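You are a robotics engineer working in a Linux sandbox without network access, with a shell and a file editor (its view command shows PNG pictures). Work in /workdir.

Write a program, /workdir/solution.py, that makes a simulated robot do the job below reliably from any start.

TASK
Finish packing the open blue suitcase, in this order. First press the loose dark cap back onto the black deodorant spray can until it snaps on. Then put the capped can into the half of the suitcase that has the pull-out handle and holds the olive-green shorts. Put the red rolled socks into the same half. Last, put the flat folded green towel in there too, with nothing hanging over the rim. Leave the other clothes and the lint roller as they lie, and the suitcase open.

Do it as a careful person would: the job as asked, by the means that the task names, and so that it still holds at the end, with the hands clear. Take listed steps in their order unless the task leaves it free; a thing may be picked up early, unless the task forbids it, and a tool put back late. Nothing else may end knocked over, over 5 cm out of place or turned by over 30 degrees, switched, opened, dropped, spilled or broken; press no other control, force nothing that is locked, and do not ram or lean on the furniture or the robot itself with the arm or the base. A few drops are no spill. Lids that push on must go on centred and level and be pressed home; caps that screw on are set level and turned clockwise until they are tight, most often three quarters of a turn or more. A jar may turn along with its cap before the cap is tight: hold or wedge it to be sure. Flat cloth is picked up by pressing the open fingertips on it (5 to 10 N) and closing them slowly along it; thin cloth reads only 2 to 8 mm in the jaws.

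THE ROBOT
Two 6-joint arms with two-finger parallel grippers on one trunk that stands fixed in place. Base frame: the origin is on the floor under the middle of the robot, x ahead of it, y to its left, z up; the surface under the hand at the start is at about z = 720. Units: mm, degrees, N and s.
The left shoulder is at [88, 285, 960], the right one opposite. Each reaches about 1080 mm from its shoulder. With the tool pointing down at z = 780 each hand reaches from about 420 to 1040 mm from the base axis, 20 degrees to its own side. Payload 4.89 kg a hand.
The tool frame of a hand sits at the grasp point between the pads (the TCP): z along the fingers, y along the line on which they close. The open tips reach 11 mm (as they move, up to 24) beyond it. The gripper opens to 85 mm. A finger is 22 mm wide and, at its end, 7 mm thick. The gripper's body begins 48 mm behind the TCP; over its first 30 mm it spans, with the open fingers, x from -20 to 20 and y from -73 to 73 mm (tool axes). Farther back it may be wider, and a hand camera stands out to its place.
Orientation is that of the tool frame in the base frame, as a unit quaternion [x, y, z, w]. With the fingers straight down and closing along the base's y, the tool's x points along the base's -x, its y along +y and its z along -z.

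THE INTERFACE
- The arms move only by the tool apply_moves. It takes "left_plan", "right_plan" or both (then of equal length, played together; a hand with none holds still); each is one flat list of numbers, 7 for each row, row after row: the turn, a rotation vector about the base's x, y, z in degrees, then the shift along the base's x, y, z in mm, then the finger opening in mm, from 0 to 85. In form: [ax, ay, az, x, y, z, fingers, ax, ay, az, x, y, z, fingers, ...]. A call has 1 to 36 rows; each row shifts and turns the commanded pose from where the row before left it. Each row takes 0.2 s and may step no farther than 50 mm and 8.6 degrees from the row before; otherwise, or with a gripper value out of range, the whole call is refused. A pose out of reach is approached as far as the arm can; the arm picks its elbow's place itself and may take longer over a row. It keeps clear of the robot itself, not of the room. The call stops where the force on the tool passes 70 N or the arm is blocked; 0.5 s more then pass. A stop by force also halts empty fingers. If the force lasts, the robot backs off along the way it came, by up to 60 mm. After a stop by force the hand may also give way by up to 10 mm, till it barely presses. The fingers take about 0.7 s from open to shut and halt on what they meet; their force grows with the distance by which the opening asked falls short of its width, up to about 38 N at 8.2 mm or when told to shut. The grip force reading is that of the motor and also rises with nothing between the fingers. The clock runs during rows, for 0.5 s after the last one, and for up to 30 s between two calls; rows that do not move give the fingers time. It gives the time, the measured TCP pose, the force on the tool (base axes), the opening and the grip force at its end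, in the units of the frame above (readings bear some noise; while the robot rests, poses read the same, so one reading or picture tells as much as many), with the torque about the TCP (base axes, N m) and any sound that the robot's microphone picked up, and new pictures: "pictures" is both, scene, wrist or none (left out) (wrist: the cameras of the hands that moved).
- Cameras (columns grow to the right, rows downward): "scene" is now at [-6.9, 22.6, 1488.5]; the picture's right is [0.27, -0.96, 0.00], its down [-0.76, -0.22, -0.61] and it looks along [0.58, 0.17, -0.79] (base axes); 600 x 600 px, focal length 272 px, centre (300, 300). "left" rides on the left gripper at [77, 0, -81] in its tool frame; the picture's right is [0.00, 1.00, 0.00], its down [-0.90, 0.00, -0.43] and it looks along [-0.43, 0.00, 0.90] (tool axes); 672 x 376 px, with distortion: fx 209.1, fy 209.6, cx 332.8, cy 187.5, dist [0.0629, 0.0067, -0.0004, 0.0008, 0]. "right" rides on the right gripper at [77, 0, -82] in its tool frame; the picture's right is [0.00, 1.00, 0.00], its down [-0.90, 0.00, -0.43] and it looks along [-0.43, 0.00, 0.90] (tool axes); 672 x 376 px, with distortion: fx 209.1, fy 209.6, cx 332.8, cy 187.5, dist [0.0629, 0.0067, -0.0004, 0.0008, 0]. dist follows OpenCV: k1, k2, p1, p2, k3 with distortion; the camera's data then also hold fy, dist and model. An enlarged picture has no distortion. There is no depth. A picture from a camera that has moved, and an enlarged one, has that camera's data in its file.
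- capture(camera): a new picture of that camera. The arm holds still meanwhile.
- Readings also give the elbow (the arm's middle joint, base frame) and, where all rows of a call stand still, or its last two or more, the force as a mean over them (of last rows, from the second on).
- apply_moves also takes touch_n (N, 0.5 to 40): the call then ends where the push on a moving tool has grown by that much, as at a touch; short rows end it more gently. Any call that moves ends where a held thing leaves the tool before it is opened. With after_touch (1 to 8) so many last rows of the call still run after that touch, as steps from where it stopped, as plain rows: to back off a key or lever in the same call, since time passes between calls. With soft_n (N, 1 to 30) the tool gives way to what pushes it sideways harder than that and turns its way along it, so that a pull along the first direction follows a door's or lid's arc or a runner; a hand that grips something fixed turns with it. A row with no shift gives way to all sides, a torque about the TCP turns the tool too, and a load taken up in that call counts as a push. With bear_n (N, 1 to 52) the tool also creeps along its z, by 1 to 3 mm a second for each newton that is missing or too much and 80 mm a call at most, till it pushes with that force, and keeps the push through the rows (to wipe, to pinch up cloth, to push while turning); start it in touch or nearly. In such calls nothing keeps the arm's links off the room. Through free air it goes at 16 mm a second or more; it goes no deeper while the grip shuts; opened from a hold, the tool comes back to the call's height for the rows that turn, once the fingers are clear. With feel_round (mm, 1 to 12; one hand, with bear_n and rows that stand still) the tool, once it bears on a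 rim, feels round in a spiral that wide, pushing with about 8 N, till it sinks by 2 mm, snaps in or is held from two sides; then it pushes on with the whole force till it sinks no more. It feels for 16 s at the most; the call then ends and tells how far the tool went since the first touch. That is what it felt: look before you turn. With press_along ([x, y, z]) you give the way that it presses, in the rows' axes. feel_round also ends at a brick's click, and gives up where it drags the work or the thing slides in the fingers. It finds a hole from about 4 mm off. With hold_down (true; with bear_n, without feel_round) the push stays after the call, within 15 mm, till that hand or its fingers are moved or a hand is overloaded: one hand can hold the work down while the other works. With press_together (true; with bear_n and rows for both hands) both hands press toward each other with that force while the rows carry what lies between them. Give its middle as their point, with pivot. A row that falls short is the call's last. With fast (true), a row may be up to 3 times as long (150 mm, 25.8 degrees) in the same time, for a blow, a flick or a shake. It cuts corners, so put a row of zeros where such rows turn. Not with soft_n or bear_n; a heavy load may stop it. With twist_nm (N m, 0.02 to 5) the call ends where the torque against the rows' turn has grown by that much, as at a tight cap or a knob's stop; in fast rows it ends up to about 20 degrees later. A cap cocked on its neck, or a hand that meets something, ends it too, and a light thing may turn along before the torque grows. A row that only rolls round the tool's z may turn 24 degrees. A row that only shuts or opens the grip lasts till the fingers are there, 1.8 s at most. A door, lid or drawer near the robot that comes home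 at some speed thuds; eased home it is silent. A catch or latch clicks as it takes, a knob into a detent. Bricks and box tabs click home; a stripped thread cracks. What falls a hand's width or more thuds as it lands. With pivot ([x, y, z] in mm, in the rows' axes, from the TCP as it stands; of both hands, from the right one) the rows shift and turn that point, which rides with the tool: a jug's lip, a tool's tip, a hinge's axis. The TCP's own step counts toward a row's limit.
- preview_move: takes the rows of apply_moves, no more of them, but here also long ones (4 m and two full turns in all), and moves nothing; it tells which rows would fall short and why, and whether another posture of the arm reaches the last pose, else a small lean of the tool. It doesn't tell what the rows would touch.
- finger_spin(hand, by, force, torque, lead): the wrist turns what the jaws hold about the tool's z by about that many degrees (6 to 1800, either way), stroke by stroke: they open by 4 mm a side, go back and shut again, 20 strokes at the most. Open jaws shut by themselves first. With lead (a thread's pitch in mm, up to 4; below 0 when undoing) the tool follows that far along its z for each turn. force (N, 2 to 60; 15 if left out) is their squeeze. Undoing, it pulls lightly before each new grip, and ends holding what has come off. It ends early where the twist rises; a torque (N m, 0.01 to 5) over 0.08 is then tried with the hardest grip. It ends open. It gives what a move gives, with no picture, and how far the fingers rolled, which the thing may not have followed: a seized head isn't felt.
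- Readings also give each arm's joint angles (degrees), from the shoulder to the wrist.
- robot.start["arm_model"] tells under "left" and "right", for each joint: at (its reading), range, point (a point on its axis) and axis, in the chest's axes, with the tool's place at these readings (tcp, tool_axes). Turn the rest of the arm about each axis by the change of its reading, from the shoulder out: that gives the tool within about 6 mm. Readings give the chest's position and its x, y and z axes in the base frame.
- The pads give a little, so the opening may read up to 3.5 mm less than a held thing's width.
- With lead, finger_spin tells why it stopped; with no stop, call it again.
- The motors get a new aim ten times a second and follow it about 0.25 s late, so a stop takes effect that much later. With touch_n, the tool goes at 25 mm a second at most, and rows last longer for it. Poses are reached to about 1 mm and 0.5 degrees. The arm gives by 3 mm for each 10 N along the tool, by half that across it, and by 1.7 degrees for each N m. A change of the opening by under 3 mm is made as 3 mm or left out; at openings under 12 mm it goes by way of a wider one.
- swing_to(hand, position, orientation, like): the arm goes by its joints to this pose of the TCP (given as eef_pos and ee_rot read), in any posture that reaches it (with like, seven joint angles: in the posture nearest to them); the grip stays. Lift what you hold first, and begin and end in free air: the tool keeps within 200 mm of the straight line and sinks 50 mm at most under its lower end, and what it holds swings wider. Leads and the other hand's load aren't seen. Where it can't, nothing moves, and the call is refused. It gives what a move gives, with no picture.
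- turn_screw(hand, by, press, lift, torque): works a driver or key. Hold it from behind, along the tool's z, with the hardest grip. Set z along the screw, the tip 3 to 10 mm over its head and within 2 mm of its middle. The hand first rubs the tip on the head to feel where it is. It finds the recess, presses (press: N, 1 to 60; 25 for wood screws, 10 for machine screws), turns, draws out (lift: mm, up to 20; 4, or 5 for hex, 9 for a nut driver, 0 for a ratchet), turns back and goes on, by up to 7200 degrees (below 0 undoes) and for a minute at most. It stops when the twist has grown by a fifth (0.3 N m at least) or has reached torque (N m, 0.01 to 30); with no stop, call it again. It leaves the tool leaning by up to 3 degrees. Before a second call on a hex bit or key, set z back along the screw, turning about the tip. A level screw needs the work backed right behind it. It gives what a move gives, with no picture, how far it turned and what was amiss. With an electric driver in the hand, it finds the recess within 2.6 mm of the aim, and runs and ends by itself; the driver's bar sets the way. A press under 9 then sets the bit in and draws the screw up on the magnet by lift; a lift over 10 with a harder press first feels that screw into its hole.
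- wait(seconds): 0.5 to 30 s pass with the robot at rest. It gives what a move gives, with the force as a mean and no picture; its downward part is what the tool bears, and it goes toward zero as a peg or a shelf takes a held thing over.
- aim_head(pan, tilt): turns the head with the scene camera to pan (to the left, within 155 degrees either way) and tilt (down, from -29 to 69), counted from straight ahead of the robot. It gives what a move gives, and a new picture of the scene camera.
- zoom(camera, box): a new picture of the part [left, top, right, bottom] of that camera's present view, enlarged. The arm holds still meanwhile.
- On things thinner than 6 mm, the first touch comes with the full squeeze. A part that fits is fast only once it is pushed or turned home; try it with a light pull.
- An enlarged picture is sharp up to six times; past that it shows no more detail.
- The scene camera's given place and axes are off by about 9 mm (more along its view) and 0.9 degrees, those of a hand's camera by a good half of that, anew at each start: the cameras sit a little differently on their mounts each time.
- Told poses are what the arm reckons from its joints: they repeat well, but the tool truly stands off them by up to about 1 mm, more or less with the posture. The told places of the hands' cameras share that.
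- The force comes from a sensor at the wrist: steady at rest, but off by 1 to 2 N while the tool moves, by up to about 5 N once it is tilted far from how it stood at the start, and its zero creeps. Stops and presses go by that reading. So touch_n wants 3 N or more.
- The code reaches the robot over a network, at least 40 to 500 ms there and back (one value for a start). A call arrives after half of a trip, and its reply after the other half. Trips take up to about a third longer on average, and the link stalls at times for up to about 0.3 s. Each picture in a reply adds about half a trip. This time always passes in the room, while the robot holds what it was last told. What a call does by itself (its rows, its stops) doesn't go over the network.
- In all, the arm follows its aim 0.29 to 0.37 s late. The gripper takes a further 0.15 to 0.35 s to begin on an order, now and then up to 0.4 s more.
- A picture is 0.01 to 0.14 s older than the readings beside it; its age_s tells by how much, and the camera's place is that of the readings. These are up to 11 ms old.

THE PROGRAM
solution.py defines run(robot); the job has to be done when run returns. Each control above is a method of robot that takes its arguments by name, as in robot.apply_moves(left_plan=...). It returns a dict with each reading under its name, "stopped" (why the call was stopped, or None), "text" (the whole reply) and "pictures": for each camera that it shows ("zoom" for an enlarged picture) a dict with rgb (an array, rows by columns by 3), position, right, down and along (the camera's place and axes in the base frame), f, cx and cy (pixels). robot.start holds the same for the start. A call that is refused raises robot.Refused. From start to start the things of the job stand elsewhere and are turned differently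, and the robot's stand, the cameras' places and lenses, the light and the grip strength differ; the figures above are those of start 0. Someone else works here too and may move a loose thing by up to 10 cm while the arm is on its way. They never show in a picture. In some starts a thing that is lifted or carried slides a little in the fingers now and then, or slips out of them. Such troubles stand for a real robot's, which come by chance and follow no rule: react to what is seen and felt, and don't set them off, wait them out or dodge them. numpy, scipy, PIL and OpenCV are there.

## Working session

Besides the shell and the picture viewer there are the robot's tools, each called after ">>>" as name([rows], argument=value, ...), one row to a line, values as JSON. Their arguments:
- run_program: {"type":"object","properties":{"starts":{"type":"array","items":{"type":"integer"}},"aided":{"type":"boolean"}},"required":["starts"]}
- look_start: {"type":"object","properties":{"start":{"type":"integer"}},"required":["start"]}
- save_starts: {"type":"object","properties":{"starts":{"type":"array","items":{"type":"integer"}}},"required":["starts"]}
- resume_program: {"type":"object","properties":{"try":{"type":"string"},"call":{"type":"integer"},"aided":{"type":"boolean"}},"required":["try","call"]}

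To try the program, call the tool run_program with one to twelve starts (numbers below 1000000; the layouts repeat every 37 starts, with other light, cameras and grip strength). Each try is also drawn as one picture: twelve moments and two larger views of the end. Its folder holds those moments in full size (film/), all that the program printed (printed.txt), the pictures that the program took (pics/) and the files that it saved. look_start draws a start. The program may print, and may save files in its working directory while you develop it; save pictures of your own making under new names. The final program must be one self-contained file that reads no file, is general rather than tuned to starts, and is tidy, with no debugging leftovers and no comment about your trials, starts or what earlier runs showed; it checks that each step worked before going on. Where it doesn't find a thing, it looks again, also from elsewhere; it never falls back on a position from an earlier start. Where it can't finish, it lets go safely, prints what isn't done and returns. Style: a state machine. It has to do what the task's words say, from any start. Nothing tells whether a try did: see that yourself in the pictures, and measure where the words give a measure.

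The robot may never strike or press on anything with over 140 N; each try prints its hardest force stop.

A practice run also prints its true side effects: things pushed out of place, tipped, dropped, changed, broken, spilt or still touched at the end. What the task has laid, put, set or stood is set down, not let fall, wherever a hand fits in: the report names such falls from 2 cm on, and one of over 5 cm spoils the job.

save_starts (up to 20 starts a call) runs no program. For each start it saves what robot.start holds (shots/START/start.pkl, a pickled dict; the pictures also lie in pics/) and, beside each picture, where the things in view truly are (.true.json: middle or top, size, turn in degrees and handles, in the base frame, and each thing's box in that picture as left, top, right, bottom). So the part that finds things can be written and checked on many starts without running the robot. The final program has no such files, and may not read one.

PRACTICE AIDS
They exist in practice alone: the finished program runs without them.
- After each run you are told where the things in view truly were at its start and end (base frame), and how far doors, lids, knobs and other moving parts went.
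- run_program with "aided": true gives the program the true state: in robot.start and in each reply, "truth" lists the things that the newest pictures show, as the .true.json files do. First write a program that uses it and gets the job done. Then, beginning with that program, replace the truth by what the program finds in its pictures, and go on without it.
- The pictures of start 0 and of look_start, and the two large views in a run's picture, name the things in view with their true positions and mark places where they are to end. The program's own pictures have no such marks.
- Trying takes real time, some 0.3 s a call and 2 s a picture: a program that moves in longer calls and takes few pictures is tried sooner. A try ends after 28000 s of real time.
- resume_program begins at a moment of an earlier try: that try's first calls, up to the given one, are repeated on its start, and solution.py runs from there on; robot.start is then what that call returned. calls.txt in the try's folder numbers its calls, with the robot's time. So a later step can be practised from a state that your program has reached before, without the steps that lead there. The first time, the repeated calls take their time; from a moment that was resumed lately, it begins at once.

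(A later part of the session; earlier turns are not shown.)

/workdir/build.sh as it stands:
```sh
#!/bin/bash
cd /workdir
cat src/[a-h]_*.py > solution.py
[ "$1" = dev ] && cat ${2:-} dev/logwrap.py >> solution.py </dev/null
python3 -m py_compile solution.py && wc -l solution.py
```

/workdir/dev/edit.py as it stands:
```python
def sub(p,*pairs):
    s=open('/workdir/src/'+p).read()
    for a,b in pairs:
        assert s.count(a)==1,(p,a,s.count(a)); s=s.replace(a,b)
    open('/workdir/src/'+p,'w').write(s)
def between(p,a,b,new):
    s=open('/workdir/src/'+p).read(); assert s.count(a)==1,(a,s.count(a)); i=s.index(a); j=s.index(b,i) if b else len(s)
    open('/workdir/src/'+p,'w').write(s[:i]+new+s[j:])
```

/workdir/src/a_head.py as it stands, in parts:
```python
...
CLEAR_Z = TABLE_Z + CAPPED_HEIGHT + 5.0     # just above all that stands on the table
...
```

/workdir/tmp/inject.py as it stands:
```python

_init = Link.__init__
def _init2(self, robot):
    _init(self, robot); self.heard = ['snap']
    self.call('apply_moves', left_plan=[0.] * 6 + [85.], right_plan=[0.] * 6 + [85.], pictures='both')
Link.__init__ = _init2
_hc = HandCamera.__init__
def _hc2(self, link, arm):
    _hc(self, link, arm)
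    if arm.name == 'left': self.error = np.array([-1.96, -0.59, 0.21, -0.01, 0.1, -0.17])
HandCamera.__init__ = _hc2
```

```bash
cd /workdir && python3 dev/log.py 042_start1056 8 48 can | cut -c1-230
```

```text
8 zoom left can[283,53,744]t90
9 139.8 size_up  [268.8,3.9,966.6] Fz 0.2 w 85.2  can[283,53,744]t90
10 zoom left can[283,53,744]t90
     > best 0.46 0.41 ; best 0.86 0.79 ; spot can left capped [281.8, 47.0, 744.0] -126 err [-1.2, -6.0, 0.0] ; plan left o75.0 sl90.0 room -15 z [0.0, 0.0, -1.0] goal [723.0, -139.0, 770.0] ; plan left o0.0 sl90.0 room 13 z [0.5,
11 143.8 pack_can  [269.0,3.8,966.6] Fz 0.3 w 0.0  can[283,53,744]t90
12 145.6 pack_can  [269.4,41.8,916.5] Fz 0.9 w 0.0  can[283,53,744]t90
13 150.8 pack_can touch=6.0 [269.4,41.4,807.9] Fz 1.0 w 0.0  can[283,53,744]t90
14 152.9 pack_can touch=3.5 [269.7,41.3,790.4] Fz 1.8 w 0.0 stopped in row 7 (left ha can[282,54,744]t90
15 155.9 pack_can bear_=5.0 [274.1,81.9,790.7] Fz 6.3 w 0.0  can[289,91,744]t90
16 157.1 pack_can  [274.5,83.6,828.6] Fz 0.5 w 0.0  can[293,87,744]t90
17 159.5 pack_can  [281.5,2.0,967.2] Fz -0.2 w 84.8  can[293,87,744]t90
18 zoom left can[293,87,744]t90
     > best 0.45 0.41 ; best 0.78 0.78 ; spot can left capped [291.2, 81.6, 744.0] -126 err [-1.8, -5.4, 0.0]
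19 162.2 pack_can  [291.6,37.2,966.6] Fz -0.4 w 84.8  can[293,87,744]t90
20 zoom left can[293,87,744]t90
     > best 0.36 0.34 ; best 0.84 0.83 ; spot can left capped [292.2, 82.1, 744.0] -126 err [-0.8, -4.9, 0.0] ; plan left o62.0 sl90.0 room -2 z [0.21, -0.15, -0.97] goal [723.0, -139.0, 770.0] ; plan left o0.0 sl70.0 room 22 z [-
21 165.4 pack_can  [291.6,36.9,966.8] Fz -0.4 w 0.0  can[293,87,744]t90
22 167.0 pack_can  [291.9,83.2,917.3] Fz -0.9 w 0.0  can[293,87,744]t90
23 172.2 pack_can touch=6.0 [292.3,83.0,809.1] Fz -1.1 w 0.0  can[293,87,744]t90
24 174.2 pack_can touch=3.5 [292.8,83.1,794.0] Fz -0.3 w 0.0 stopped in row 7 (left ha can[294,87,744]t90
25 177.2 pack_can bear_=5.0 [296.7,122.1,793.7] Fz 10.6 w 0.0  can[300,121,744]t90
26 178.4 pack_can  [296.1,123.2,829.4] Fz -1.6 w 0.0  can[301,120,744]t90
27 181.2 pack_can  [269.7,43.1,966.5] Fz -0.4 w 85.2  can[301,120,744]t90
28 zoom left can[301,120,744]t90
     > best 0.38 0.32 ; best 0.74 0.74 ; spot can left capped [300.1, 113.8, 744.0] -118 err [-0.9, -6.2, 0.0] ; plan left o62.0 sl90.0 room 8 z [0.0, 0.0, -1.0] goal [723.0, -139.0, 770.0]
29 189.2 pack_can  [301.0,112.8,929.9] Fz 0.1 w 62.4  can[301,120,744]t90
30 zoom left can[301,120,744]t90
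     > best 0.78 ; check can 0.3 capped [300.1, 113.5, 744.0] -118 err [-0.9, -6.5, 0.0]
31 193.5 pack_can touch=4.0 [299.0,114.1,849.5] Fz 0.2 w 62.4  can[301,120,744]t90
32 zoom left can[301,120,744]t90
     > best 0.78 ; check can 0.3 capped [299.8, 113.5, 744.0] -118 err [-1.2, -6.5, 0.0]
33 198.7 pack_can touch=4.0 [299.4,114.6,753.9] Fz 0.4 w 62.4  can[301,120,744]t90
34 200.1 pack_can  [299.4,114.6,754.1] Fz 0.7 w 47.6  can[302,120,744]t90
35 202.3 pack_can touch=8.0 [299.2,114.7,788.3] Fz -1.9 w 47.6  can[302,120,778]t90
36 204.3 pack_can  [299.2,114.7,960.5] Fz -1.1 w 47.6  can[302,120,950]t90
37 207.9 pack_can  [577.1,-52.4,954.3] Fz -1.1 w 47.6  can[577,-47,944]t90
38 210.3 pack_can  [723.7,-139.6,913.9] Fz -1.1 w 47.6  can[724,-134,904]t90
39 212.6 pack_can touch=6.0 [723.3,-139.5,880.3] Fz -1.0 w 47.6  can[723,-134,870]t90
40 217.9 pack_can touch=4.5 [723.5,-139.4,780.0] Fz 0.3 w 47.6 stopped in row 23 (left h can[723,-134,770]t90
41 219.3 pack_can  [723.4,-139.5,780.0] Fz -0.2 w 62.4  can[725,-134,770]t90
42 221.7 pack_can  [723.2,-139.6,955.0] Fz -0.8 w 62.4  can[725,-134,770]t90
43 223.0 pack_can  [724.0,-94.4,966.9] Fz 0.1 w 85.2  can[725,-134,770]t90
44 zoom left can[725,-134,770]t90
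     > best 0.33 0.29 ; best 0.83 0.83 ; spot can left capped [727.1, -140.8, 770.0] -90 err [2.1, -6.8, 0.0]
45 229.4 pack_socks  [429.7,640.3,1100.4] Fz 0.2 w 85.2  can[725,-134,770]t90
46 zoom scene can[725,-134,770]t90
     > spot socks scene  [728.3, 116.3, 774.0] 167 err [-21.7, -3.7, 26.0]
47 234.4 pack_socks  [751.4,78.2,967.3] Fz -0.3 w 85.2  can[725,-134,770]t90
48 zoom left can[725,-134,770]t90
```

```bash
cd /workdir
cp -r src tmp/src_042 && python3 dev/mkinject.py "{3:[('pack_can',1,0.5)],7:[('pack_can',1,1.0)],8:[('pack_can',1,0.75)],11:[('pack_can',2,0.15)],12:[('pack_can',2,0.25)],14:[('pack_can',1,0.3)],16:[('pack_can',1,1.0)],22:[('pack_can',2,0.35)],24:[('pack_can',2,0.2)],29:[('pack_can',1,0.7)]}" && ./build.sh dev tmp/inject.py
```

```text
1570 solution.py
```

>>> run_program(starts=[3,7,8,11,12,14,16,22,24,29], aided=true)

```text
start 3: the program ran to its end; ended at 391 s after 171 calls; force stops 0; side effects: none; picture: runs/043_start3/film.png
truly, at the start (base frame, mm): deodorant can middle [296.0, 78.0, 797.0], turned 7.0 degrees; suitcase middle [561.0, -184.0, 780.0], turned -90.0 degrees; clean rolled socks middle [750.0, 70.0, 748.0]; folded towel middle [402.0, 600.0, 725.0], its own corners [[507.0, 751.0, 723.0], [499.0, 749.0, 729.0], [500.0, 451.0, 728.0], [503.0, 453.0, 723.0]], 53% lying open; dirt-bike t-shirt middle [589.0, 277.0, 726.0], its own corners (two of the hem, then the upper outer ends) [[279.0, 222.0, 731.0], [278.0, 219.0, 727.0], [778.0, 245.0, 725.0], [758.0, 372.0, 732.0]], the middle of its top edge [858.0, 323.0, 722.0], 51% lying open; grey lint roller roll middle [582.0, 163.0, 748.0], turned to -0.7 degrees (shut 0.0, open 360.0); lint roller middle [505.0, 158.0, 745.0], turned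 -86.0 degrees; olive shorts middle [381.0, -156.0, 770.0], its own corners (two of the hem, then the upper outer ends) [[308.0, -39.0, 792.0], [308.0, -257.0, 756.0], [466.0, -234.0, 747.0], [423.0, -24.0, 747.0]], the middle of its top edge [424.0, -155.0, 747.0], 27% lying open; baggage label middle [578.0, 17.0, 816.0], its own corners [[547.0, 16.0, 794.0], [618.0, 19.0, 798.0], [587.0, 17.0, 829.0], [564.0, 17.0, 835.0]], 24% lying open; suitcase pull handle middle [457.0, -198.0, 734.0], slid to 0.0 (shut 0.0, open 400.0)
truly, at the end (base frame, mm): deodorant can middle [745.0, -210.0, 770.0], turned 180.0 degrees; suitcase middle [561.0, -184.0, 780.0], turned -90.0 degrees; clean rolled socks middle [743.0, -64.0, 774.0]; folded towel middle [566.0, -199.0, 763.0], its own corners [[616.0, -280.0, 749.0], [658.0, -98.0, 749.0], [699.0, -217.0, 749.0], [535.0, -276.0, 748.0]], 38% lying open; lock-side suitcase hook middle [405.0, -810.0, 815.0], turned to 90.0 degrees (shut 0.0, open 90.0); suitcase lid middle [562.0, -603.0, 750.0], turned to 180.0 degrees (shut 0.0, open 180.0)
truly, parts that move: grey lint roller roll turns from 0 (shut) to 360 (open) degrees: -0.7 at the start, -0.7 to -0.7 on the way, -0.7 at the end; suitcase pull handle slides from 0 (shut) to 400 (open) mm: 0 at the start, 0 to 0 on the way, 0 at the end; suitcase lid turns from 0 (shut) to 180 (open) degrees: 180 at the start, 180 to 180 on the way, 180 at the end; pull handle release button slides from 0 (shut) to 4 (open) mm: -0 at the start, -0 to -0 on the way, -0 at the end; first lock dial turns from 0 (shut) to 324 (open) degrees: 144 at the start, 144 to 144 on the way, 144 at the end; second lock dial turns from 0 (shut) to 324 (open) degrees: 72 at the start, 72 to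 72 on the way, 72 at the end; third lock dial turns from 0 (shut) to 324 (open) degrees: 252 at the start, 252 to 252 on the way, 252 at the end; back left castor turns from 0 (shut) to 360 (open) degrees: 2.2 at the start, 2.2 to 2.3 on the way, 2.3 at the end
DROP at [349.0, 77.0, 929.0] call 59 t 108.6 PACK_CAN: the can slipped out of the fingers
call 112 t 234.0 TAKE_TOWEL: the fingers did not pinch enough of the towel
call 128 t 267.3 TAKE_TOWEL: the fingers did not pinch enough of the towel
call 142 t 299.9 TAKE_TOWEL: the fingers did not pinch enough of the towel
call 152 t 328.9 TAKE_TOWEL: the fingers did not pinch enough of the towel
end inspect t 391.1 calls 172 cpu 12

start 7: the program ran to its end; ended at 303 s after 125 calls; force stops 0; side effects: none; picture: runs/043_start7/film.png
truly, at the start (base frame, mm): deodorant can middle [332.0, 180.0, 797.0], turned 7.0 degrees; suitcase middle [561.0, -84.0, 780.0], turned -90.0 degrees; clean rolled socks middle [750.0, 170.0, 748.0]; folded towel middle [402.0, 700.0, 725.0], its own corners [[507.0, 851.0, 723.0], [499.0, 849.0, 729.0], [500.0, 551.0, 728.0], [503.0, 553.0, 723.0]], 53% lying open; baggage label middle [578.0, 117.0, 816.0], its own corners [[547.0, 116.0, 794.0], [618.0, 119.0, 798.0], [587.0, 117.0, 829.0], [564.0, 117.0, 835.0]], 24% lying open; suitcase pull handle middle [457.0, -98.0, 734.0], slid to 0.0 (shut 0.0, open 400.0); olive shorts middle [381.0, -56.0, 770.0], its own corners (two of the hem, then the upper outer ends) [[308.0, 61.0, 792.0], [308.0, -157.0, 756.0], [466.0, -134.0, 747.0], [423.0, 76.0, 747.0]], the middle of its top edge [424.0, -55.0, 747.0], 27% lying open; third lock dial middle [407.0, 102.0, 782.0], turned to 252.0 degrees (shut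 0.0, open 324.0); second lock dial middle [393.0, 102.0, 782.0], turned to 72.0 degrees (shut 0.0, open 324.0); first lock dial middle [378.0, 102.0, 782.0], turned to 144.0 degrees (shut 0.0, open 324.0); lint roller middle [506.0, 258.0, 745.0], turned -86.0 degrees; grey lint roller roll middle [582.0, 263.0, 748.0], turned to -0.7 degrees (shut 0.0, open 360.0); dirt-bike t-shirt middle [589.0, 377.0, 726.0], its own corners (two of the hem, then the upper outer ends) [[279.0, 322.0, 731.0], [278.0, 319.0, 727.0], [778.0, 345.0, 725.0], [758.0, 472.0, 732.0]], the middle of its top edge [858.0, 423.0, 722.0], 51% lying open; pull handle release button middle [275.0, -98.0, 734.0], slid to -0.0 (shut 0.0, open 4.0); lid middle [400.0, 160.0, 741.0], turned -90.0 degrees
truly, at the end (base frame, mm): deodorant can middle [736.0, -123.0, 770.0], turned -180.0 degrees; suitcase middle [561.0, -84.0, 780.0], turned -90.0 degrees; clean rolled socks middle [740.0, 23.0, 774.0]; folded towel middle [608.0, -86.0, 756.0], its own corners [[670.0, 73.0, 749.0], [680.0, 55.0, 753.0], [715.0, -205.0, 755.0], [717.0, -214.0, 749.0]], 47% lying open; lock-side suitcase hook middle [405.0, -710.0, 815.0], turned to 90.0 degrees (shut 0.0, open 90.0); suitcase lid middle [562.0, -503.0, 750.0], turned to 180.0 degrees (shut 0.0, open 180.0); wheel-side suitcase hook middle [760.0, -710.0, 815.0], turned to 90.0 degrees (shut 0.0, open 90.0)
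truly, parts that move: suitcase pull handle slides from 0 (shut) to 400 (open) mm: 0 at the start, 0 to 0 on the way, 0 at the end; third lock dial turns from 0 (shut) to 324 (open) degrees: 252 at the start, 252 to 252 on the way, 252 at the end; second lock dial turns from 0 (shut) to 324 (open) degrees: 72 at the start, 72 to 72 on the way, 72 at the end; first lock dial turns from 0 (shut) to 324 (open) degrees: 144 at the start, 144 to 144 on the way, 144 at the end; grey lint roller roll turns from 0 (shut) to 360 (open) degrees: -0.7 at the start, -0.7 to -0.7 on the way, -0.7 at the end; pull handle release button slides from 0 (shut) to 4 (open) mm: -0 at the start, -0 to -0 on the way, -0 at the end; suitcase lid turns from 0 (shut) to 180 (open) degrees: 180 at the start, 180 to 180 on the way, 180 at the end; back right wheel turns from 0 (shut) to 360 (open) degrees: 0 at the start, 0 to 0 on the way, 0 at the end
DROP at [440.0, 177.0, 1019.0] call 58 t 118.9 PACK_CAN: the can slipped out of the fingers
end inspect t 303.1 calls 126 cpu 20

start 8: the program ran to its end; ended at 318 s after 124 calls; force stops 0; side effects: none; picture: runs/043_start8/film.png
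truly, at the start (base frame, mm): deodorant can middle [329.0, 174.0, 797.0], turned 58.0 degrees; suitcase middle [561.0, -84.0, 780.0], turned -90.0 degrees; clean rolled socks middle [750.0, 170.0, 748.0]; folded towel middle [402.0, 700.0, 725.0], its own corners [[507.0, 851.0, 723.0], [499.0, 849.0, 729.0], [500.0, 551.0, 728.0], [503.0, 553.0, 723.0]], 53% lying open; baggage label middle [578.0, 117.0, 816.0], its own corners [[547.0, 116.0, 794.0], [618.0, 119.0, 798.0], [587.0, 117.0, 829.0], [564.0, 117.0, 835.0]], 24% lying open; olive shorts middle [381.0, -56.0, 770.0], its own corners (two of the hem, then the upper outer ends) [[308.0, 61.0, 792.0], [308.0, -157.0, 756.0], [466.0, -134.0, 747.0], [423.0, 76.0, 747.0]], the middle of its top edge [424.0, -55.0, 747.0], 27% lying open; suitcase pull handle middle [457.0, -98.0, 734.0], slid to 0.0 (shut 0.0, open 400.0); second lock dial middle [393.0, 102.0, 782.0], turned to 72.0 degrees (shut 0.0, open 324.0); first lock dial middle [378.0, 102.0, 782.0], turned to 144.0 degrees (shut 0.0, open 324.0); grey lint roller roll middle [582.0, 263.0, 748.0], turned to -0.7 degrees (shut 0.0, open 360.0); lint roller middle [506.0, 258.0, 745.0], turned -86.0 degrees; lid middle [400.0, 160.0, 741.0], turned -90.0 degrees; dirt-bike t-shirt middle [589.0, 377.0, 726.0], its own corners (two of the hem, then the upper outer ends) [[279.0, 322.0, 731.0], [278.0, 319.0, 727.0], [778.0, 345.0, 725.0], [758.0, 472.0, 732.0]], the middle of its top edge [858.0, 423.0, 722.0], 51% lying open; pull handle release button middle [275.0, -98.0, 734.0], slid to -0.0 (shut 0.0, open 4.0)
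truly, at the end (base frame, mm): deodorant can middle [734.0, -112.0, 770.0], turned 0.0 degrees; suitcase middle [561.0, -84.0, 780.0], turned -90.0 degrees; clean rolled socks middle [739.0, 27.0, 774.0]; folded towel middle [575.0, -78.0, 763.0], its own corners [[634.0, -65.0, 751.0], [616.0, 10.0, 750.0], [679.0, -121.0, 749.0], [548.0, -160.0, 749.0]], 36% lying open; lock-side suitcase hook middle [405.0, -711.0, 815.0], turned to 90.0 degrees (shut 0.0, open 90.0); suitcase lid middle [562.0, -503.0, 750.0], turned to 180.0 degrees (shut 0.0, open 180.0); wheel-side suitcase hook middle [760.0, -710.0, 815.0], turned to 90.0 degrees (shut 0.0, open 90.0)
truly, parts that move: suitcase pull handle slides from 0 (shut) to 400 (open) mm: 0 at the start, 0 to 0 on the way, 0 at the end; second lock dial turns from 0 (shut) to 324 (open) degrees: 72 at the start, 72 to 72 on the way, 72 at the end; first lock dial turns from 0 (shut) to 324 (open) degrees: 144 at the start, 144 to 144 on the way, 144 at the end; grey lint roller roll turns from 0 (shut) to 360 (open) degrees: -0.7 at the start, -47.4 to -0.7 on the way, -45.6 at the end; pull handle release button slides from 0 (shut) to 4 (open) mm: -0 at the start, -0 to -0 on the way, -0 at the end; suitcase lid turns from 0 (shut) to 180 (open) degrees: 180 at the start, 180 to 180 on the way, 180 at the end; third lock dial turns from 0 (shut) to 324 (open) degrees: 252 at the start, 252 to 252 on the way, 252 at the end; lid inner wheel turns from 0 (shut) to 360 (open) degrees: 0 at the start, 0 to 0 on the way, 0 at the end
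DROP at [410.0, 166.0, 973.0] call 59 t 131.0 PACK_CAN: the can slipped out of the fingers
end inspect t 317.7 calls 125 cpu 12

start 11: the program ran to its end; ended at 257 s after 121 calls; force stops 0; side effects: none; picture: runs/043_start11/film.png
truly, at the start (base frame, mm): deodorant can middle [285.0, 89.0, 797.0], turned 4.0 degrees; suitcase middle [561.0, -184.0, 780.0], turned -90.0 degrees; clean rolled socks middle [750.0, 70.0, 748.0]; folded towel middle [402.0, 600.0, 725.0], its own corners [[507.0, 751.0, 723.0], [499.0, 749.0, 729.0], [500.0, 451.0, 728.0], [503.0, 453.0, 723.0]], 53% lying open; baggage label middle [578.0, 17.0, 816.0], its own corners [[547.0, 16.0, 794.0], [618.0, 19.0, 798.0], [587.0, 17.0, 829.0], [564.0, 17.0, 835.0]], 24% lying open; suitcase pull handle middle [457.0, -198.0, 734.0], slid to 0.0 (shut 0.0, open 400.0); olive shorts middle [381.0, -156.0, 770.0], its own corners (two of the hem, then the upper outer ends) [[308.0, -39.0, 792.0], [308.0, -257.0, 756.0], [466.0, -234.0, 747.0], [423.0, -24.0, 747.0]], the middle of its top edge [424.0, -155.0, 747.0], 27% lying open; lint roller middle [505.0, 158.0, 745.0], turned -86.0 degrees; grey lint roller roll middle [582.0, 163.0, 748.0], turned to -0.7 degrees (shut 0.0, open 360.0); dirt-bike t-shirt middle [589.0, 277.0, 726.0], its own corners (two of the hem, then the upper outer ends) [[279.0, 222.0, 731.0], [278.0, 219.0, 727.0], [778.0, 245.0, 725.0], [758.0, 372.0, 732.0]], the middle of its top edge [858.0, 323.0, 722.0], 51% lying open
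truly, at the end (base frame, mm): deodorant can middle [745.0, -212.0, 770.0], turned 0.0 degrees; suitcase middle [561.0, -184.0, 780.0], turned -90.0 degrees; clean rolled socks middle [743.0, -69.0, 774.0]; folded towel middle [576.0, -183.0, 759.0], its own corners [[670.0, -117.0, 749.0], [690.0, -45.0, 749.0], [685.0, -264.0, 749.0], [537.0, -216.0, 748.0]], 42% lying open; lock-side suitcase hook middle [405.0, -810.0, 815.0], turned to 90.0 degrees (shut 0.0, open 90.0); suitcase lid middle [562.0, -603.0, 750.0], turned to 180.0 degrees (shut 0.0, open 180.0)
truly, parts that move: suitcase pull handle slides from 0 (shut) to 400 (open) mm: 0 at the start, 0 to 0 on the way, 0 at the end; grey lint roller roll turns from 0 (shut) to 360 (open) degrees: -0.7 at the start, -0.7 to -0.7 on the way, -0.7 at the end; suitcase lid turns from 0 (shut) to 180 (open) degrees: 180 at the start, 180 to 180 on the way, 180 at the end; pull handle release button slides from 0 (shut) to 4 (open) mm: -0 at the start, -0 to -0 on the way, -0 at the end; first lock dial turns from 0 (shut) to 324 (open) degrees: 144 at the start, 144 to 144 on the way, 144 at the end; second lock dial turns from 0 (shut) to 324 (open) degrees: 72 at the start, 72 to 72 on the way, 72 at the end; third lock dial turns from 0 (shut) to 324 (open) degrees: 252 at the start, 252 to 252 on the way, 252 at the end; back left wheel turns from 0 (shut) to 360 (open) degrees: -0 at the start, -0 to -0 on the way, -0 at the end
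DROP at [520.0, -21.0, 1018.0] call 59 t 105.9 PACK_CAN: the can slipped out of the fingers
end inspect t 257.2 calls 122 cpu 11

start 12: the program ran to its end; ended at 298 s after 135 calls; force stops 0; side effects: none; picture: runs/043_start12/film.png
truly, at the start (base frame, mm): deodorant can middle [281.0, 124.0, 797.0], turned 161.0 degrees; suitcase middle [511.0, -134.0, 780.0], turned -90.0 degrees; clean rolled socks middle [700.0, 120.0, 748.0]; folded towel middle [352.0, 650.0, 725.0], its own corners [[457.0, 801.0, 723.0], [449.0, 799.0, 729.0], [450.0, 501.0, 728.0], [453.0, 503.0, 723.0]], 53% lying open; baggage label middle [528.0, 67.0, 816.0], its own corners [[497.0, 66.0, 794.0], [568.0, 69.0, 798.0], [537.0, 67.0, 829.0], [514.0, 67.0, 835.0]], 24% lying open; suitcase pull handle middle [407.0, -148.0, 734.0], slid to 0.0 (shut 0.0, open 400.0); olive shorts middle [331.0, -106.0, 770.0], its own corners (two of the hem, then the upper outer ends) [[258.0, 11.0, 792.0], [258.0, -207.0, 756.0], [416.0, -184.0, 747.0], [373.0, 26.0, 747.0]], the middle of its top edge [374.0, -105.0, 747.0], 27% lying open; grey lint roller roll middle [532.0, 213.0, 748.0], turned to -0.7 degrees (shut 0.0, open 360.0); lint roller middle [455.0, 208.0, 745.0], turned -86.0 degrees; dirt-bike t-shirt middle [539.0, 327.0, 726.0], its own corners (two of the hem, then the upper outer ends) [[229.0, 272.0, 731.0], [228.0, 269.0, 727.0], [728.0, 295.0, 725.0], [708.0, 422.0, 732.0]], the middle of its top edge [808.0, 373.0, 722.0], 51% lying open; first lock dial middle [328.0, 52.0, 782.0], turned to 144.0 degrees (shut 0.0, open 324.0)
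truly, at the end (base frame, mm): deodorant can middle [687.0, -148.0, 770.0], turned 0.0 degrees; suitcase middle [511.0, -134.0, 780.0], turned -90.0 degrees; clean rolled socks middle [691.0, -22.0, 774.0]; folded towel middle [549.0, -144.0, 760.0], its own corners [[648.0, -39.0, 749.0], [600.0, -47.0, 754.0], [605.0, -258.0, 749.0], [631.0, -237.0, 749.0]], 35% lying open; lock-side suitcase hook middle [355.0, -760.0, 815.0], turned to 90.0 degrees (shut 0.0, open 90.0); suitcase lid middle [512.0, -553.0, 750.0], turned to 180.0 degrees (shut 0.0, open 180.0); wheel-side suitcase hook middle [710.0, -760.0, 815.0], turned to 90.0 degrees (shut 0.0, open 90.0)
truly, parts that move: suitcase pull handle slides from 0 (shut) to 400 (open) mm: 0 at the start, 0 to 0 on the way, 0 at the end; grey lint roller roll turns from 0 (shut) to 360 (open) degrees: -0.7 at the start, -0.7 to -0.7 on the way, -0.7 at the end; first lock dial turns from 0 (shut) to 324 (open) degrees: 144 at the start, 144 to 144 on the way, 144 at the end; suitcase lid turns from 0 (shut) to 180 (open) degrees: 180 at the start, 180 to 180 on the way, 180 at the end; pull handle release button slides from 0 (shut) to 4 (open) mm: -0 at the start, -0 to -0 on the way, -0 at the end; second lock dial turns from 0 (shut) to 324 (open) degrees: 72 at the start, 72 to 72 on the way, 72 at the end; third lock dial turns from 0 (shut) to 324 (open) degrees: 252 at the start, 252 to 252 on the way, 252 at the end; back left wheel turns from 0 (shut) to 360 (open) degrees: -0 at the start, -0 to -0 on the way, -0 at the end
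DROP at [574.0, -52.0, 1018.0] call 68 t 128.3 PACK_CAN: the can slipped out of the fingers
end inspect t 297.6 calls 136 cpu 20

start 14: the program ran to its end; ended at 262 s after 112 calls; force stops 0; side effects: none; picture: runs/043_start14/film.png
truly, at the start (base frame, mm): deodorant can middle [324.0, 77.0, 797.0], turned -4.0 degrees; suitcase middle [561.0, -184.0, 780.0], turned -90.0 degrees; clean rolled socks middle [750.0, 70.0, 748.0]; folded towel middle [402.0, 600.0, 725.0], its own corners [[507.0, 751.0, 723.0], [499.0, 749.0, 729.0], [500.0, 451.0, 728.0], [503.0, 453.0, 723.0]], 53% lying open; baggage label middle [578.0, 17.0, 816.0], its own corners [[547.0, 16.0, 794.0], [618.0, 19.0, 798.0], [587.0, 17.0, 829.0], [564.0, 17.0, 835.0]], 24% lying open; olive shorts middle [381.0, -156.0, 770.0], its own corners (two of the hem, then the upper outer ends) [[308.0, -39.0, 792.0], [308.0, -257.0, 756.0], [466.0, -234.0, 747.0], [423.0, -24.0, 747.0]], the middle of its top edge [424.0, -155.0, 747.0], 27% lying open; suitcase pull handle middle [457.0, -198.0, 734.0], slid to 0.0 (shut 0.0, open 400.0); dirt-bike t-shirt middle [589.0, 277.0, 726.0], its own corners (two of the hem, then the upper outer ends) [[279.0, 222.0, 731.0], [278.0, 219.0, 727.0], [778.0, 245.0, 725.0], [758.0, 372.0, 732.0]], the middle of its top edge [858.0, 323.0, 722.0], 51% lying open; grey lint roller roll middle [582.0, 163.0, 748.0], turned to -0.7 degrees (shut 0.0, open 360.0); lint roller middle [505.0, 158.0, 745.0], turned -86.0 degrees; third lock dial middle [407.0, 2.0, 782.0], turned to 252.0 degrees (shut 0.0, open 324.0); second lock dial middle [392.0, 2.0, 782.0], turned to 72.0 degrees (shut 0.0, open 324.0); first lock dial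 middle [378.0, 2.0, 782.0], turned to 144.0 degrees (shut 0.0, open 324.0)
truly, at the end (base frame, mm): deodorant can middle [761.0, -291.0, 770.0], turned -166.0 degrees; suitcase middle [562.0, -184.0, 780.0], turned -90.0 degrees; clean rolled socks middle [741.0, -66.0, 774.0]; folded towel middle [582.0, -188.0, 759.0], its own corners [[644.0, -72.0, 749.0], [692.0, -60.0, 749.0], [689.0, -302.0, 749.0], [626.0, -290.0, 749.0]], 42% lying open; lock-side suitcase hook middle [405.0, -811.0, 815.0], turned to 90.0 degrees (shut 0.0, open 90.0); suitcase lid middle [562.0, -604.0, 750.0], turned to 180.0 degrees (shut 0.0, open 180.0)
truly, parts that move: suitcase pull handle slides from 0 (shut) to 400 (open) mm: 0 at the start, 0 to 0 on the way, 0 at the end; grey lint roller roll turns from 0 (shut) to 360 (open) degrees: -0.7 at the start, -0.7 to -0.7 on the way, -0.7 at the end; third lock dial turns from 0 (shut) to 324 (open) degrees: 252 at the start, 252 to 252 on the way, 252 at the end; second lock dial turns from 0 (shut) to 324 (open) degrees: 72 at the start, 72 to 72 on the way, 72 at the end; first lock dial turns from 0 (shut) to 324 (open) degrees: 144 at the start, 144 to 144 on the way, 144 at the end; suitcase lid turns from 0 (shut) to 180 (open) degrees: 180 at the start, 180 to 180 on the way, 180 at the end; pull handle release button slides from 0 (shut) to 4 (open) mm: -0 at the start, -0 to -0 on the way, -0 at the end; back left castor turns from 0 (shut) to 360 (open) degrees: 2.3 at the start, 2.3 to 2.4 on the way, 2.4 at the end
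DROP at [352.0, 75.0, 884.0] end inspect t 261.7 calls 113 cpu 11

start 16: the program ran to its end; ended at 322 s after 121 calls; force stops 0; side effects: none; picture: runs/043_start16/film.png
truly, at the start (base frame, mm): deodorant can middle [327.0, 141.0, 797.0], turned 82.0 degrees; suitcase middle [561.0, -134.0, 780.0], turned -90.0 degrees; clean rolled socks middle [750.0, 120.0, 748.0]; folded towel middle [402.0, 650.0, 725.0], its own corners [[507.0, 801.0, 723.0], [499.0, 799.0, 729.0], [500.0, 501.0, 728.0], [503.0, 503.0, 723.0]], 53% lying open; olive shorts middle [381.0, -106.0, 770.0], its own corners (two of the hem, then the upper outer ends) [[308.0, 11.0, 792.0], [308.0, -207.0, 756.0], [466.0, -184.0, 747.0], [423.0, 26.0, 747.0]], the middle of its top edge [424.0, -105.0, 747.0], 27% lying open; baggage label middle [578.0, 67.0, 816.0], its own corners [[547.0, 66.0, 794.0], [618.0, 69.0, 798.0], [587.0, 67.0, 829.0], [564.0, 67.0, 835.0]], 24% lying open; suitcase pull handle middle [457.0, -148.0, 734.0], slid to 0.0 (shut 0.0, open 400.0); second lock dial middle [393.0, 52.0, 782.0], turned to 72.0 degrees (shut 0.0, open 324.0); lint roller middle [505.0, 208.0, 745.0], turned -86.0 degrees; grey lint roller roll middle [582.0, 213.0, 748.0], turned to -0.7 degrees (shut 0.0, open 360.0); dirt-bike t-shirt middle [589.0, 327.0, 726.0], its own corners (two of the hem, then the upper outer ends) [[279.0, 272.0, 731.0], [278.0, 269.0, 727.0], [778.0, 295.0, 725.0], [758.0, 422.0, 732.0]], the middle of its top edge [858.0, 373.0, 722.0], 51% lying open; pull handle release button middle [275.0, -148.0, 734.0], slid to -0.0 (shut 0.0, open 4.0)
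truly, at the end (base frame, mm): deodorant can middle [736.0, -168.0, 770.0], turned -1.0 degrees; suitcase middle [561.0, -134.0, 780.0], turned -90.0 degrees; clean rolled socks middle [740.0, -17.0, 774.0]; folded towel middle [591.0, -146.0, 758.0], its own corners [[661.0, -54.0, 749.0], [627.0, -27.0, 750.0], [699.0, -221.0, 749.0], [664.0, -296.0, 749.0]], 45% lying open; lock-side suitcase hook middle [405.0, -760.0, 815.0], turned to 90.0 degrees (shut 0.0, open 90.0); suitcase lid middle [562.0, -553.0, 750.0], turned to 180.0 degrees (shut 0.0, open 180.0)
truly, parts that move: suitcase pull handle slides from 0 (shut) to 400 (open) mm: 0 at the start, 0 to 0 on the way, 0 at the end; second lock dial turns from 0 (shut) to 324 (open) degrees: 72 at the start, 72 to 72 on the way, 72 at the end; grey lint roller roll turns from 0 (shut) to 360 (open) degrees: -0.7 at the start, -0.7 to -0.7 on the way, -0.7 at the end; pull handle release button slides from 0 (shut) to 4 (open) mm: -0 at the start, -0 to -0 on the way, -0 at the end; suitcase lid turns from 0 (shut) to 180 (open) degrees: 180 at the start, 180 to 180 on the way, 180 at the end; first lock dial turns from 0 (shut) to 324 (open) degrees: 144 at the start, 144 to 144 on the way, 144 at the end; third lock dial turns from 0 (shut) to 324 (open) degrees: 252 at the start, 252 to 252 on the way, 252 at the end; back right wheel turns from 0 (shut) to 360 (open) degrees: 0 at the start, 0 to 0 on the way, 0 at the end
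DROP at [435.0, 139.0, 1018.0] call 59 t 134.6 PACK_CAN: the can slipped out of the fingers
end inspect t 322.2 calls 122 cpu 11

start 22: the program ran to its end; ended at 302 s after 125 calls; force stops 0; side effects: none; picture: runs/043_start22/film.png
truly, at the start (base frame, mm): deodorant can middle [327.0, 88.0, 797.0], turned 107.0 degrees; suitcase middle [561.0, -184.0, 780.0], turned -90.0 degrees; clean rolled socks middle [750.0, 70.0, 748.0]; folded towel middle [402.0, 600.0, 725.0], its own corners [[507.0, 751.0, 723.0], [499.0, 749.0, 729.0], [500.0, 451.0, 728.0], [503.0, 453.0, 723.0]], 53% lying open; lint roller middle [505.0, 158.0, 745.0], turned -86.0 degrees; grey lint roller roll middle [582.0, 163.0, 748.0], turned to -0.7 degrees (shut 0.0, open 360.0); dirt-bike t-shirt middle [589.0, 277.0, 726.0], its own corners (two of the hem, then the upper outer ends) [[279.0, 222.0, 731.0], [278.0, 219.0, 727.0], [778.0, 245.0, 725.0], [758.0, 372.0, 732.0]], the middle of its top edge [858.0, 323.0, 722.0], 51% lying open; baggage label middle [578.0, 17.0, 816.0], its own corners [[547.0, 16.0, 794.0], [618.0, 19.0, 798.0], [587.0, 17.0, 829.0], [564.0, 17.0, 835.0]], 24% lying open; olive shorts middle [381.0, -156.0, 770.0], its own corners (two of the hem, then the upper outer ends) [[308.0, -39.0, 792.0], [308.0, -257.0, 756.0], [466.0, -234.0, 747.0], [423.0, -24.0, 747.0]], the middle of its top edge [424.0, -155.0, 747.0], 27% lying open; suitcase pull handle middle [457.0, -198.0, 734.0], slid to 0.0 (shut 0.0, open 400.0); lid middle [400.0, 60.0, 741.0], turned -90.0 degrees; second lock dial middle [392.0, 2.0, 782.0], turned to 72.0 degrees (shut 0.0, open 324.0); first lock dial middle [378.0, 2.0, 782.0], turned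 to 144.0 degrees (shut 0.0, open 324.0)
truly, at the end (base frame, mm): deodorant can middle [747.0, -198.0, 770.0], turned -1.0 degrees; suitcase middle [561.0, -184.0, 780.0], turned -90.0 degrees; clean rolled socks middle [746.0, -70.0, 774.0]; folded towel middle [602.0, -178.0, 756.0], its own corners [[693.0, -57.0, 749.0], [692.0, -44.0, 754.0], [680.0, -327.0, 756.0], [706.0, -271.0, 749.0]], 45% lying open; lock-side suitcase hook middle [405.0, -810.0, 815.0], turned to 90.0 degrees (shut 0.0, open 90.0); suitcase lid middle [562.0, -603.0, 750.0], turned to 180.0 degrees (shut 0.0, open 180.0)
truly, parts that move: grey lint roller roll turns from 0 (shut) to 360 (open) degrees: -0.7 at the start, -0.7 to -0.7 on the way, -0.7 at the end; suitcase pull handle slides from 0 (shut) to 400 (open) mm: 0 at the start, 0 to 0 on the way, 0 at the end; second lock dial turns from 0 (shut) to 324 (open) degrees: 72 at the start, 72 to 72 on the way, 72 at the end; first lock dial turns from 0 (shut) to 324 (open) degrees: 144 at the start, 144 to 144 on the way, 144 at the end; suitcase lid turns from 0 (shut) to 180 (open) degrees: 180 at the start, 180 to 180 on the way, 180 at the end; pull handle release button slides from 0 (shut) to 4 (open) mm: -0 at the start, -0 to -0 on the way, -0 at the end; third lock dial turns from 0 (shut) to 324 (open) degrees: 252 at the start, 252 to 252 on the way, 252 at the end; lid inner wheel turns from 0 (shut) to 360 (open) degrees: 0 at the start, 0 to 0 on the way, 0 at the end
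DROP at [635.0, -104.0, 1014.0] call 59 t 117.2 PACK_CAN: the can slipped out of the fingers
end inspect t 301.6 calls 126 cpu 12

start 24: the program ran to its end; ended at 276 s after 123 calls; force stops 0; side effects: none; picture: runs/043_start24/film.png
truly, at the start (base frame, mm): deodorant can middle [291.0, 185.0, 797.0], turned 48.0 degrees; suitcase middle [562.0, -84.0, 780.0], turned -90.0 degrees; clean rolled socks middle [750.0, 170.0, 748.0]; folded towel middle [402.0, 700.0, 725.0], its own corners [[507.0, 852.0, 723.0], [499.0, 849.0, 729.0], [500.0, 551.0, 728.0], [503.0, 553.0, 723.0]], 53% lying open; olive shorts middle [381.0, -56.0, 770.0], its own corners (two of the hem, then the upper outer ends) [[308.0, 61.0, 792.0], [308.0, -157.0, 756.0], [466.0, -134.0, 747.0], [423.0, 76.0, 747.0]], the middle of its top edge [424.0, -55.0, 747.0], 27% lying open; baggage label middle [578.0, 118.0, 816.0], its own corners [[547.0, 117.0, 794.0], [618.0, 119.0, 798.0], [587.0, 118.0, 829.0], [564.0, 117.0, 835.0]], 24% lying open; third lock dial middle [407.0, 102.0, 782.0], turned to 252.0 degrees (shut 0.0, open 324.0); second lock dial middle [392.0, 102.0, 782.0], turned to 72.0 degrees (shut 0.0, open 324.0); first lock dial middle [378.0, 102.0, 782.0], turned to 144.0 degrees (shut 0.0, open 324.0); suitcase pull handle middle [457.0, -98.0, 734.0], slid to 0.0 (shut 0.0, open 400.0); grey lint roller roll middle [582.0, 263.0, 748.0], turned to -0.7 degrees (shut 0.0, open 360.0); lint roller middle [505.0, 258.0, 745.0], turned -86.0 degrees; dirt-bike t-shirt middle [589.0, 377.0, 726.0], its own corners (two of the hem, then the upper outer ends) [[279.0, 322.0, 731.0], [278.0, 319.0, 727.0], [778.0, 345.0, 725.0], [758.0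, 472.0, 732.0]], the middle of its top edge [858.0, 424.0, 722.0], 51% lying open; pull handle release button middle [275.0, -98.0, 734.0], slid to -0.0 (shut 0.0, open 4.0); lid middle [400.0, 160.0, 741.0], turned -90.0 degrees
truly, at the end (base frame, mm): deodorant can middle [744.0, -98.0, 770.0], turned 0.0 degrees; suitcase middle [562.0, -84.0, 780.0], turned -90.0 degrees; clean rolled socks middle [744.0, 33.0, 774.0]; folded towel middle [607.0, -94.0, 759.0], its own corners [[669.0, 19.0, 749.0], [669.0, 67.0, 749.0], [672.0, -142.0, 749.0], [693.0, -184.0, 749.0]], 43% lying open; lock-side suitcase hook middle [405.0, -710.0, 815.0], turned to 90.0 degrees (shut 0.0, open 90.0); suitcase lid middle [562.0, -503.0, 750.0], turned to 180.0 degrees (shut 0.0, open 180.0); wheel-side suitcase hook middle [760.0, -710.0, 815.0], turned to 90.0 degrees (shut 0.0, open 90.0)
truly, parts that move: third lock dial turns from 0 (shut) to 324 (open) degrees: 252 at the start, 252 to 252 on the way, 252 at the end; second lock dial turns from 0 (shut) to 324 (open) degrees: 72 at the start, 72 to 72 on the way, 72 at the end; first lock dial turns from 0 (shut) to 324 (open) degrees: 144 at the start, 144 to 144 on the way, 144 at the end; suitcase pull handle slides from 0 (shut) to 400 (open) mm: 0 at the start, 0 to 0 on the way, 0 at the end; grey lint roller roll turns from 0 (shut) to 360 (open) degrees: -0.7 at the start, -0.7 to -0.7 on the way, -0.7 at the end; pull handle release button slides from 0 (shut) to 4 (open) mm: -0 at the start, -0 to -0 on the way, -0 at the end; suitcase lid turns from 0 (shut) to 180 (open) degrees: 180 at the start, 180 to 180 on the way, 180 at the end; back left wheel turns from 0 (shut) to 360 (open) degrees: -0 at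 the start, -0 to -0 on the way, -0 at the end
DROP at [573.0, 36.0, 1019.0] call 59 t 115.4 PACK_CAN: the can slipped out of the fingers
end inspect t 276.1 calls 124 cpu 14

start 29: the program ran to its end; ended at 321 s after 149 calls; force stops 0; side effects: deodorant was dropped, not set down; deodorant can was let fall 20 cm into its place; picture: runs/043_start29/film.png
truly, at the start (base frame, mm): deodorant can middle [298.0, 70.0, 797.0], turned 175.0 degrees; suitcase middle [561.0, -184.0, 780.0], turned -90.0 degrees; clean rolled socks middle [750.0, 70.0, 748.0]; folded towel middle [402.0, 600.0, 725.0], its own corners [[507.0, 751.0, 723.0], [499.0, 749.0, 729.0], [500.0, 451.0, 728.0], [503.0, 453.0, 723.0]], 53% lying open; dirt-bike t-shirt middle [589.0, 277.0, 726.0], its own corners (two of the hem, then the upper outer ends) [[279.0, 222.0, 731.0], [278.0, 219.0, 727.0], [778.0, 245.0, 725.0], [758.0, 372.0, 732.0]], the middle of its top edge [858.0, 323.0, 722.0], 51% lying open; grey lint roller roll middle [582.0, 163.0, 748.0], turned to -0.7 degrees (shut 0.0, open 360.0); lint roller middle [505.0, 158.0, 745.0], turned -86.0 degrees; baggage label middle [578.0, 17.0, 816.0], its own corners [[547.0, 16.0, 794.0], [618.0, 19.0, 798.0], [587.0, 17.0, 829.0], [564.0, 17.0, 835.0]], 24% lying open; suitcase pull handle middle [457.0, -198.0, 734.0], slid to 0.0 (shut 0.0, open 400.0); olive shorts middle [381.0, -156.0, 770.0], its own corners (two of the hem, then the upper outer ends) [[308.0, -39.0, 792.0], [308.0, -257.0, 756.0], [466.0, -234.0, 747.0], [423.0, -24.0, 747.0]], the middle of its top edge [424.0, -155.0, 747.0], 27% lying open
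truly, at the end (base frame, mm): deodorant can middle [260.0, -19.0, 744.0], turned 125.0 degrees; suitcase middle [561.0, -184.0, 780.0], turned -90.0 degrees; clean rolled socks middle [750.0, 70.0, 748.0]; folded towel middle [402.0, 600.0, 725.0], its own corners [[507.0, 751.0, 723.0], [499.0, 749.0, 729.0], [500.0, 451.0, 728.0], [503.0, 453.0, 723.0]], 53% lying open; lock-side suitcase hook middle [405.0, -810.0, 815.0], turned to 90.0 degrees (shut 0.0, open 90.0); suitcase lid middle [562.0, -603.0, 750.0], turned to 180.0 degrees (shut 0.0, open 180.0)
truly, parts that move: grey lint roller roll turns from 0 (shut) to 360 (open) degrees: -0.7 at the start, -0.7 to -0.7 on the way, -0.7 at the end; suitcase pull handle slides from 0 (shut) to 400 (open) mm: 0 at the start, 0 to 0 on the way, 0 at the end; suitcase lid turns from 0 (shut) to 180 (open) degrees: 180 at the start, 180 to 180 on the way, 180 at the end; pull handle release button slides from 0 (shut) to 4 (open) mm: -0 at the start, -0 to -0 on the way, -0 at the end; first lock dial turns from 0 (shut) to 324 (open) degrees: 144 at the start, 144 to 144 on the way, 144 at the end; second lock dial turns from 0 (shut) to 324 (open) degrees: 72 at the start, 72 to 72 on the way, 72 at the end; third lock dial turns from 0 (shut) to 324 (open) degrees: 252 at the start, 252 to 252 on the way, 252 at the end; lock-side suitcase hook turns from 0 (shut) to 90 (open) degrees: 90 at the start, 90 to 90 on the way, 90 at the end
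DROP at [382.0, 70.0, 974.0] call 58 t 118.8 PACK_CAN: the can slipped out of the fingers
call 101 t 236.4 PACK_CAN: the can is no longer where it was seen
moved can 36 call 106
call 108 t 249.2 PACK_CAN: the can is no longer where it was seen
moved can 31 call 113
moved can 27 call 115
call 121 t 271.1 PACK_CAN: the can is no longer where it was seen
moved can 41 call 128
call 134 t 291.1 PACK_CAN: the can is no longer where it was seen
moved can 29 call 139
call 147 t 314.0 PACK_CAN: the can is no longer where it was seen
Not done: cap the can and pack it; pack the socks; pack the towel
end pack_can t 320.9 calls 150 cpu 67
```

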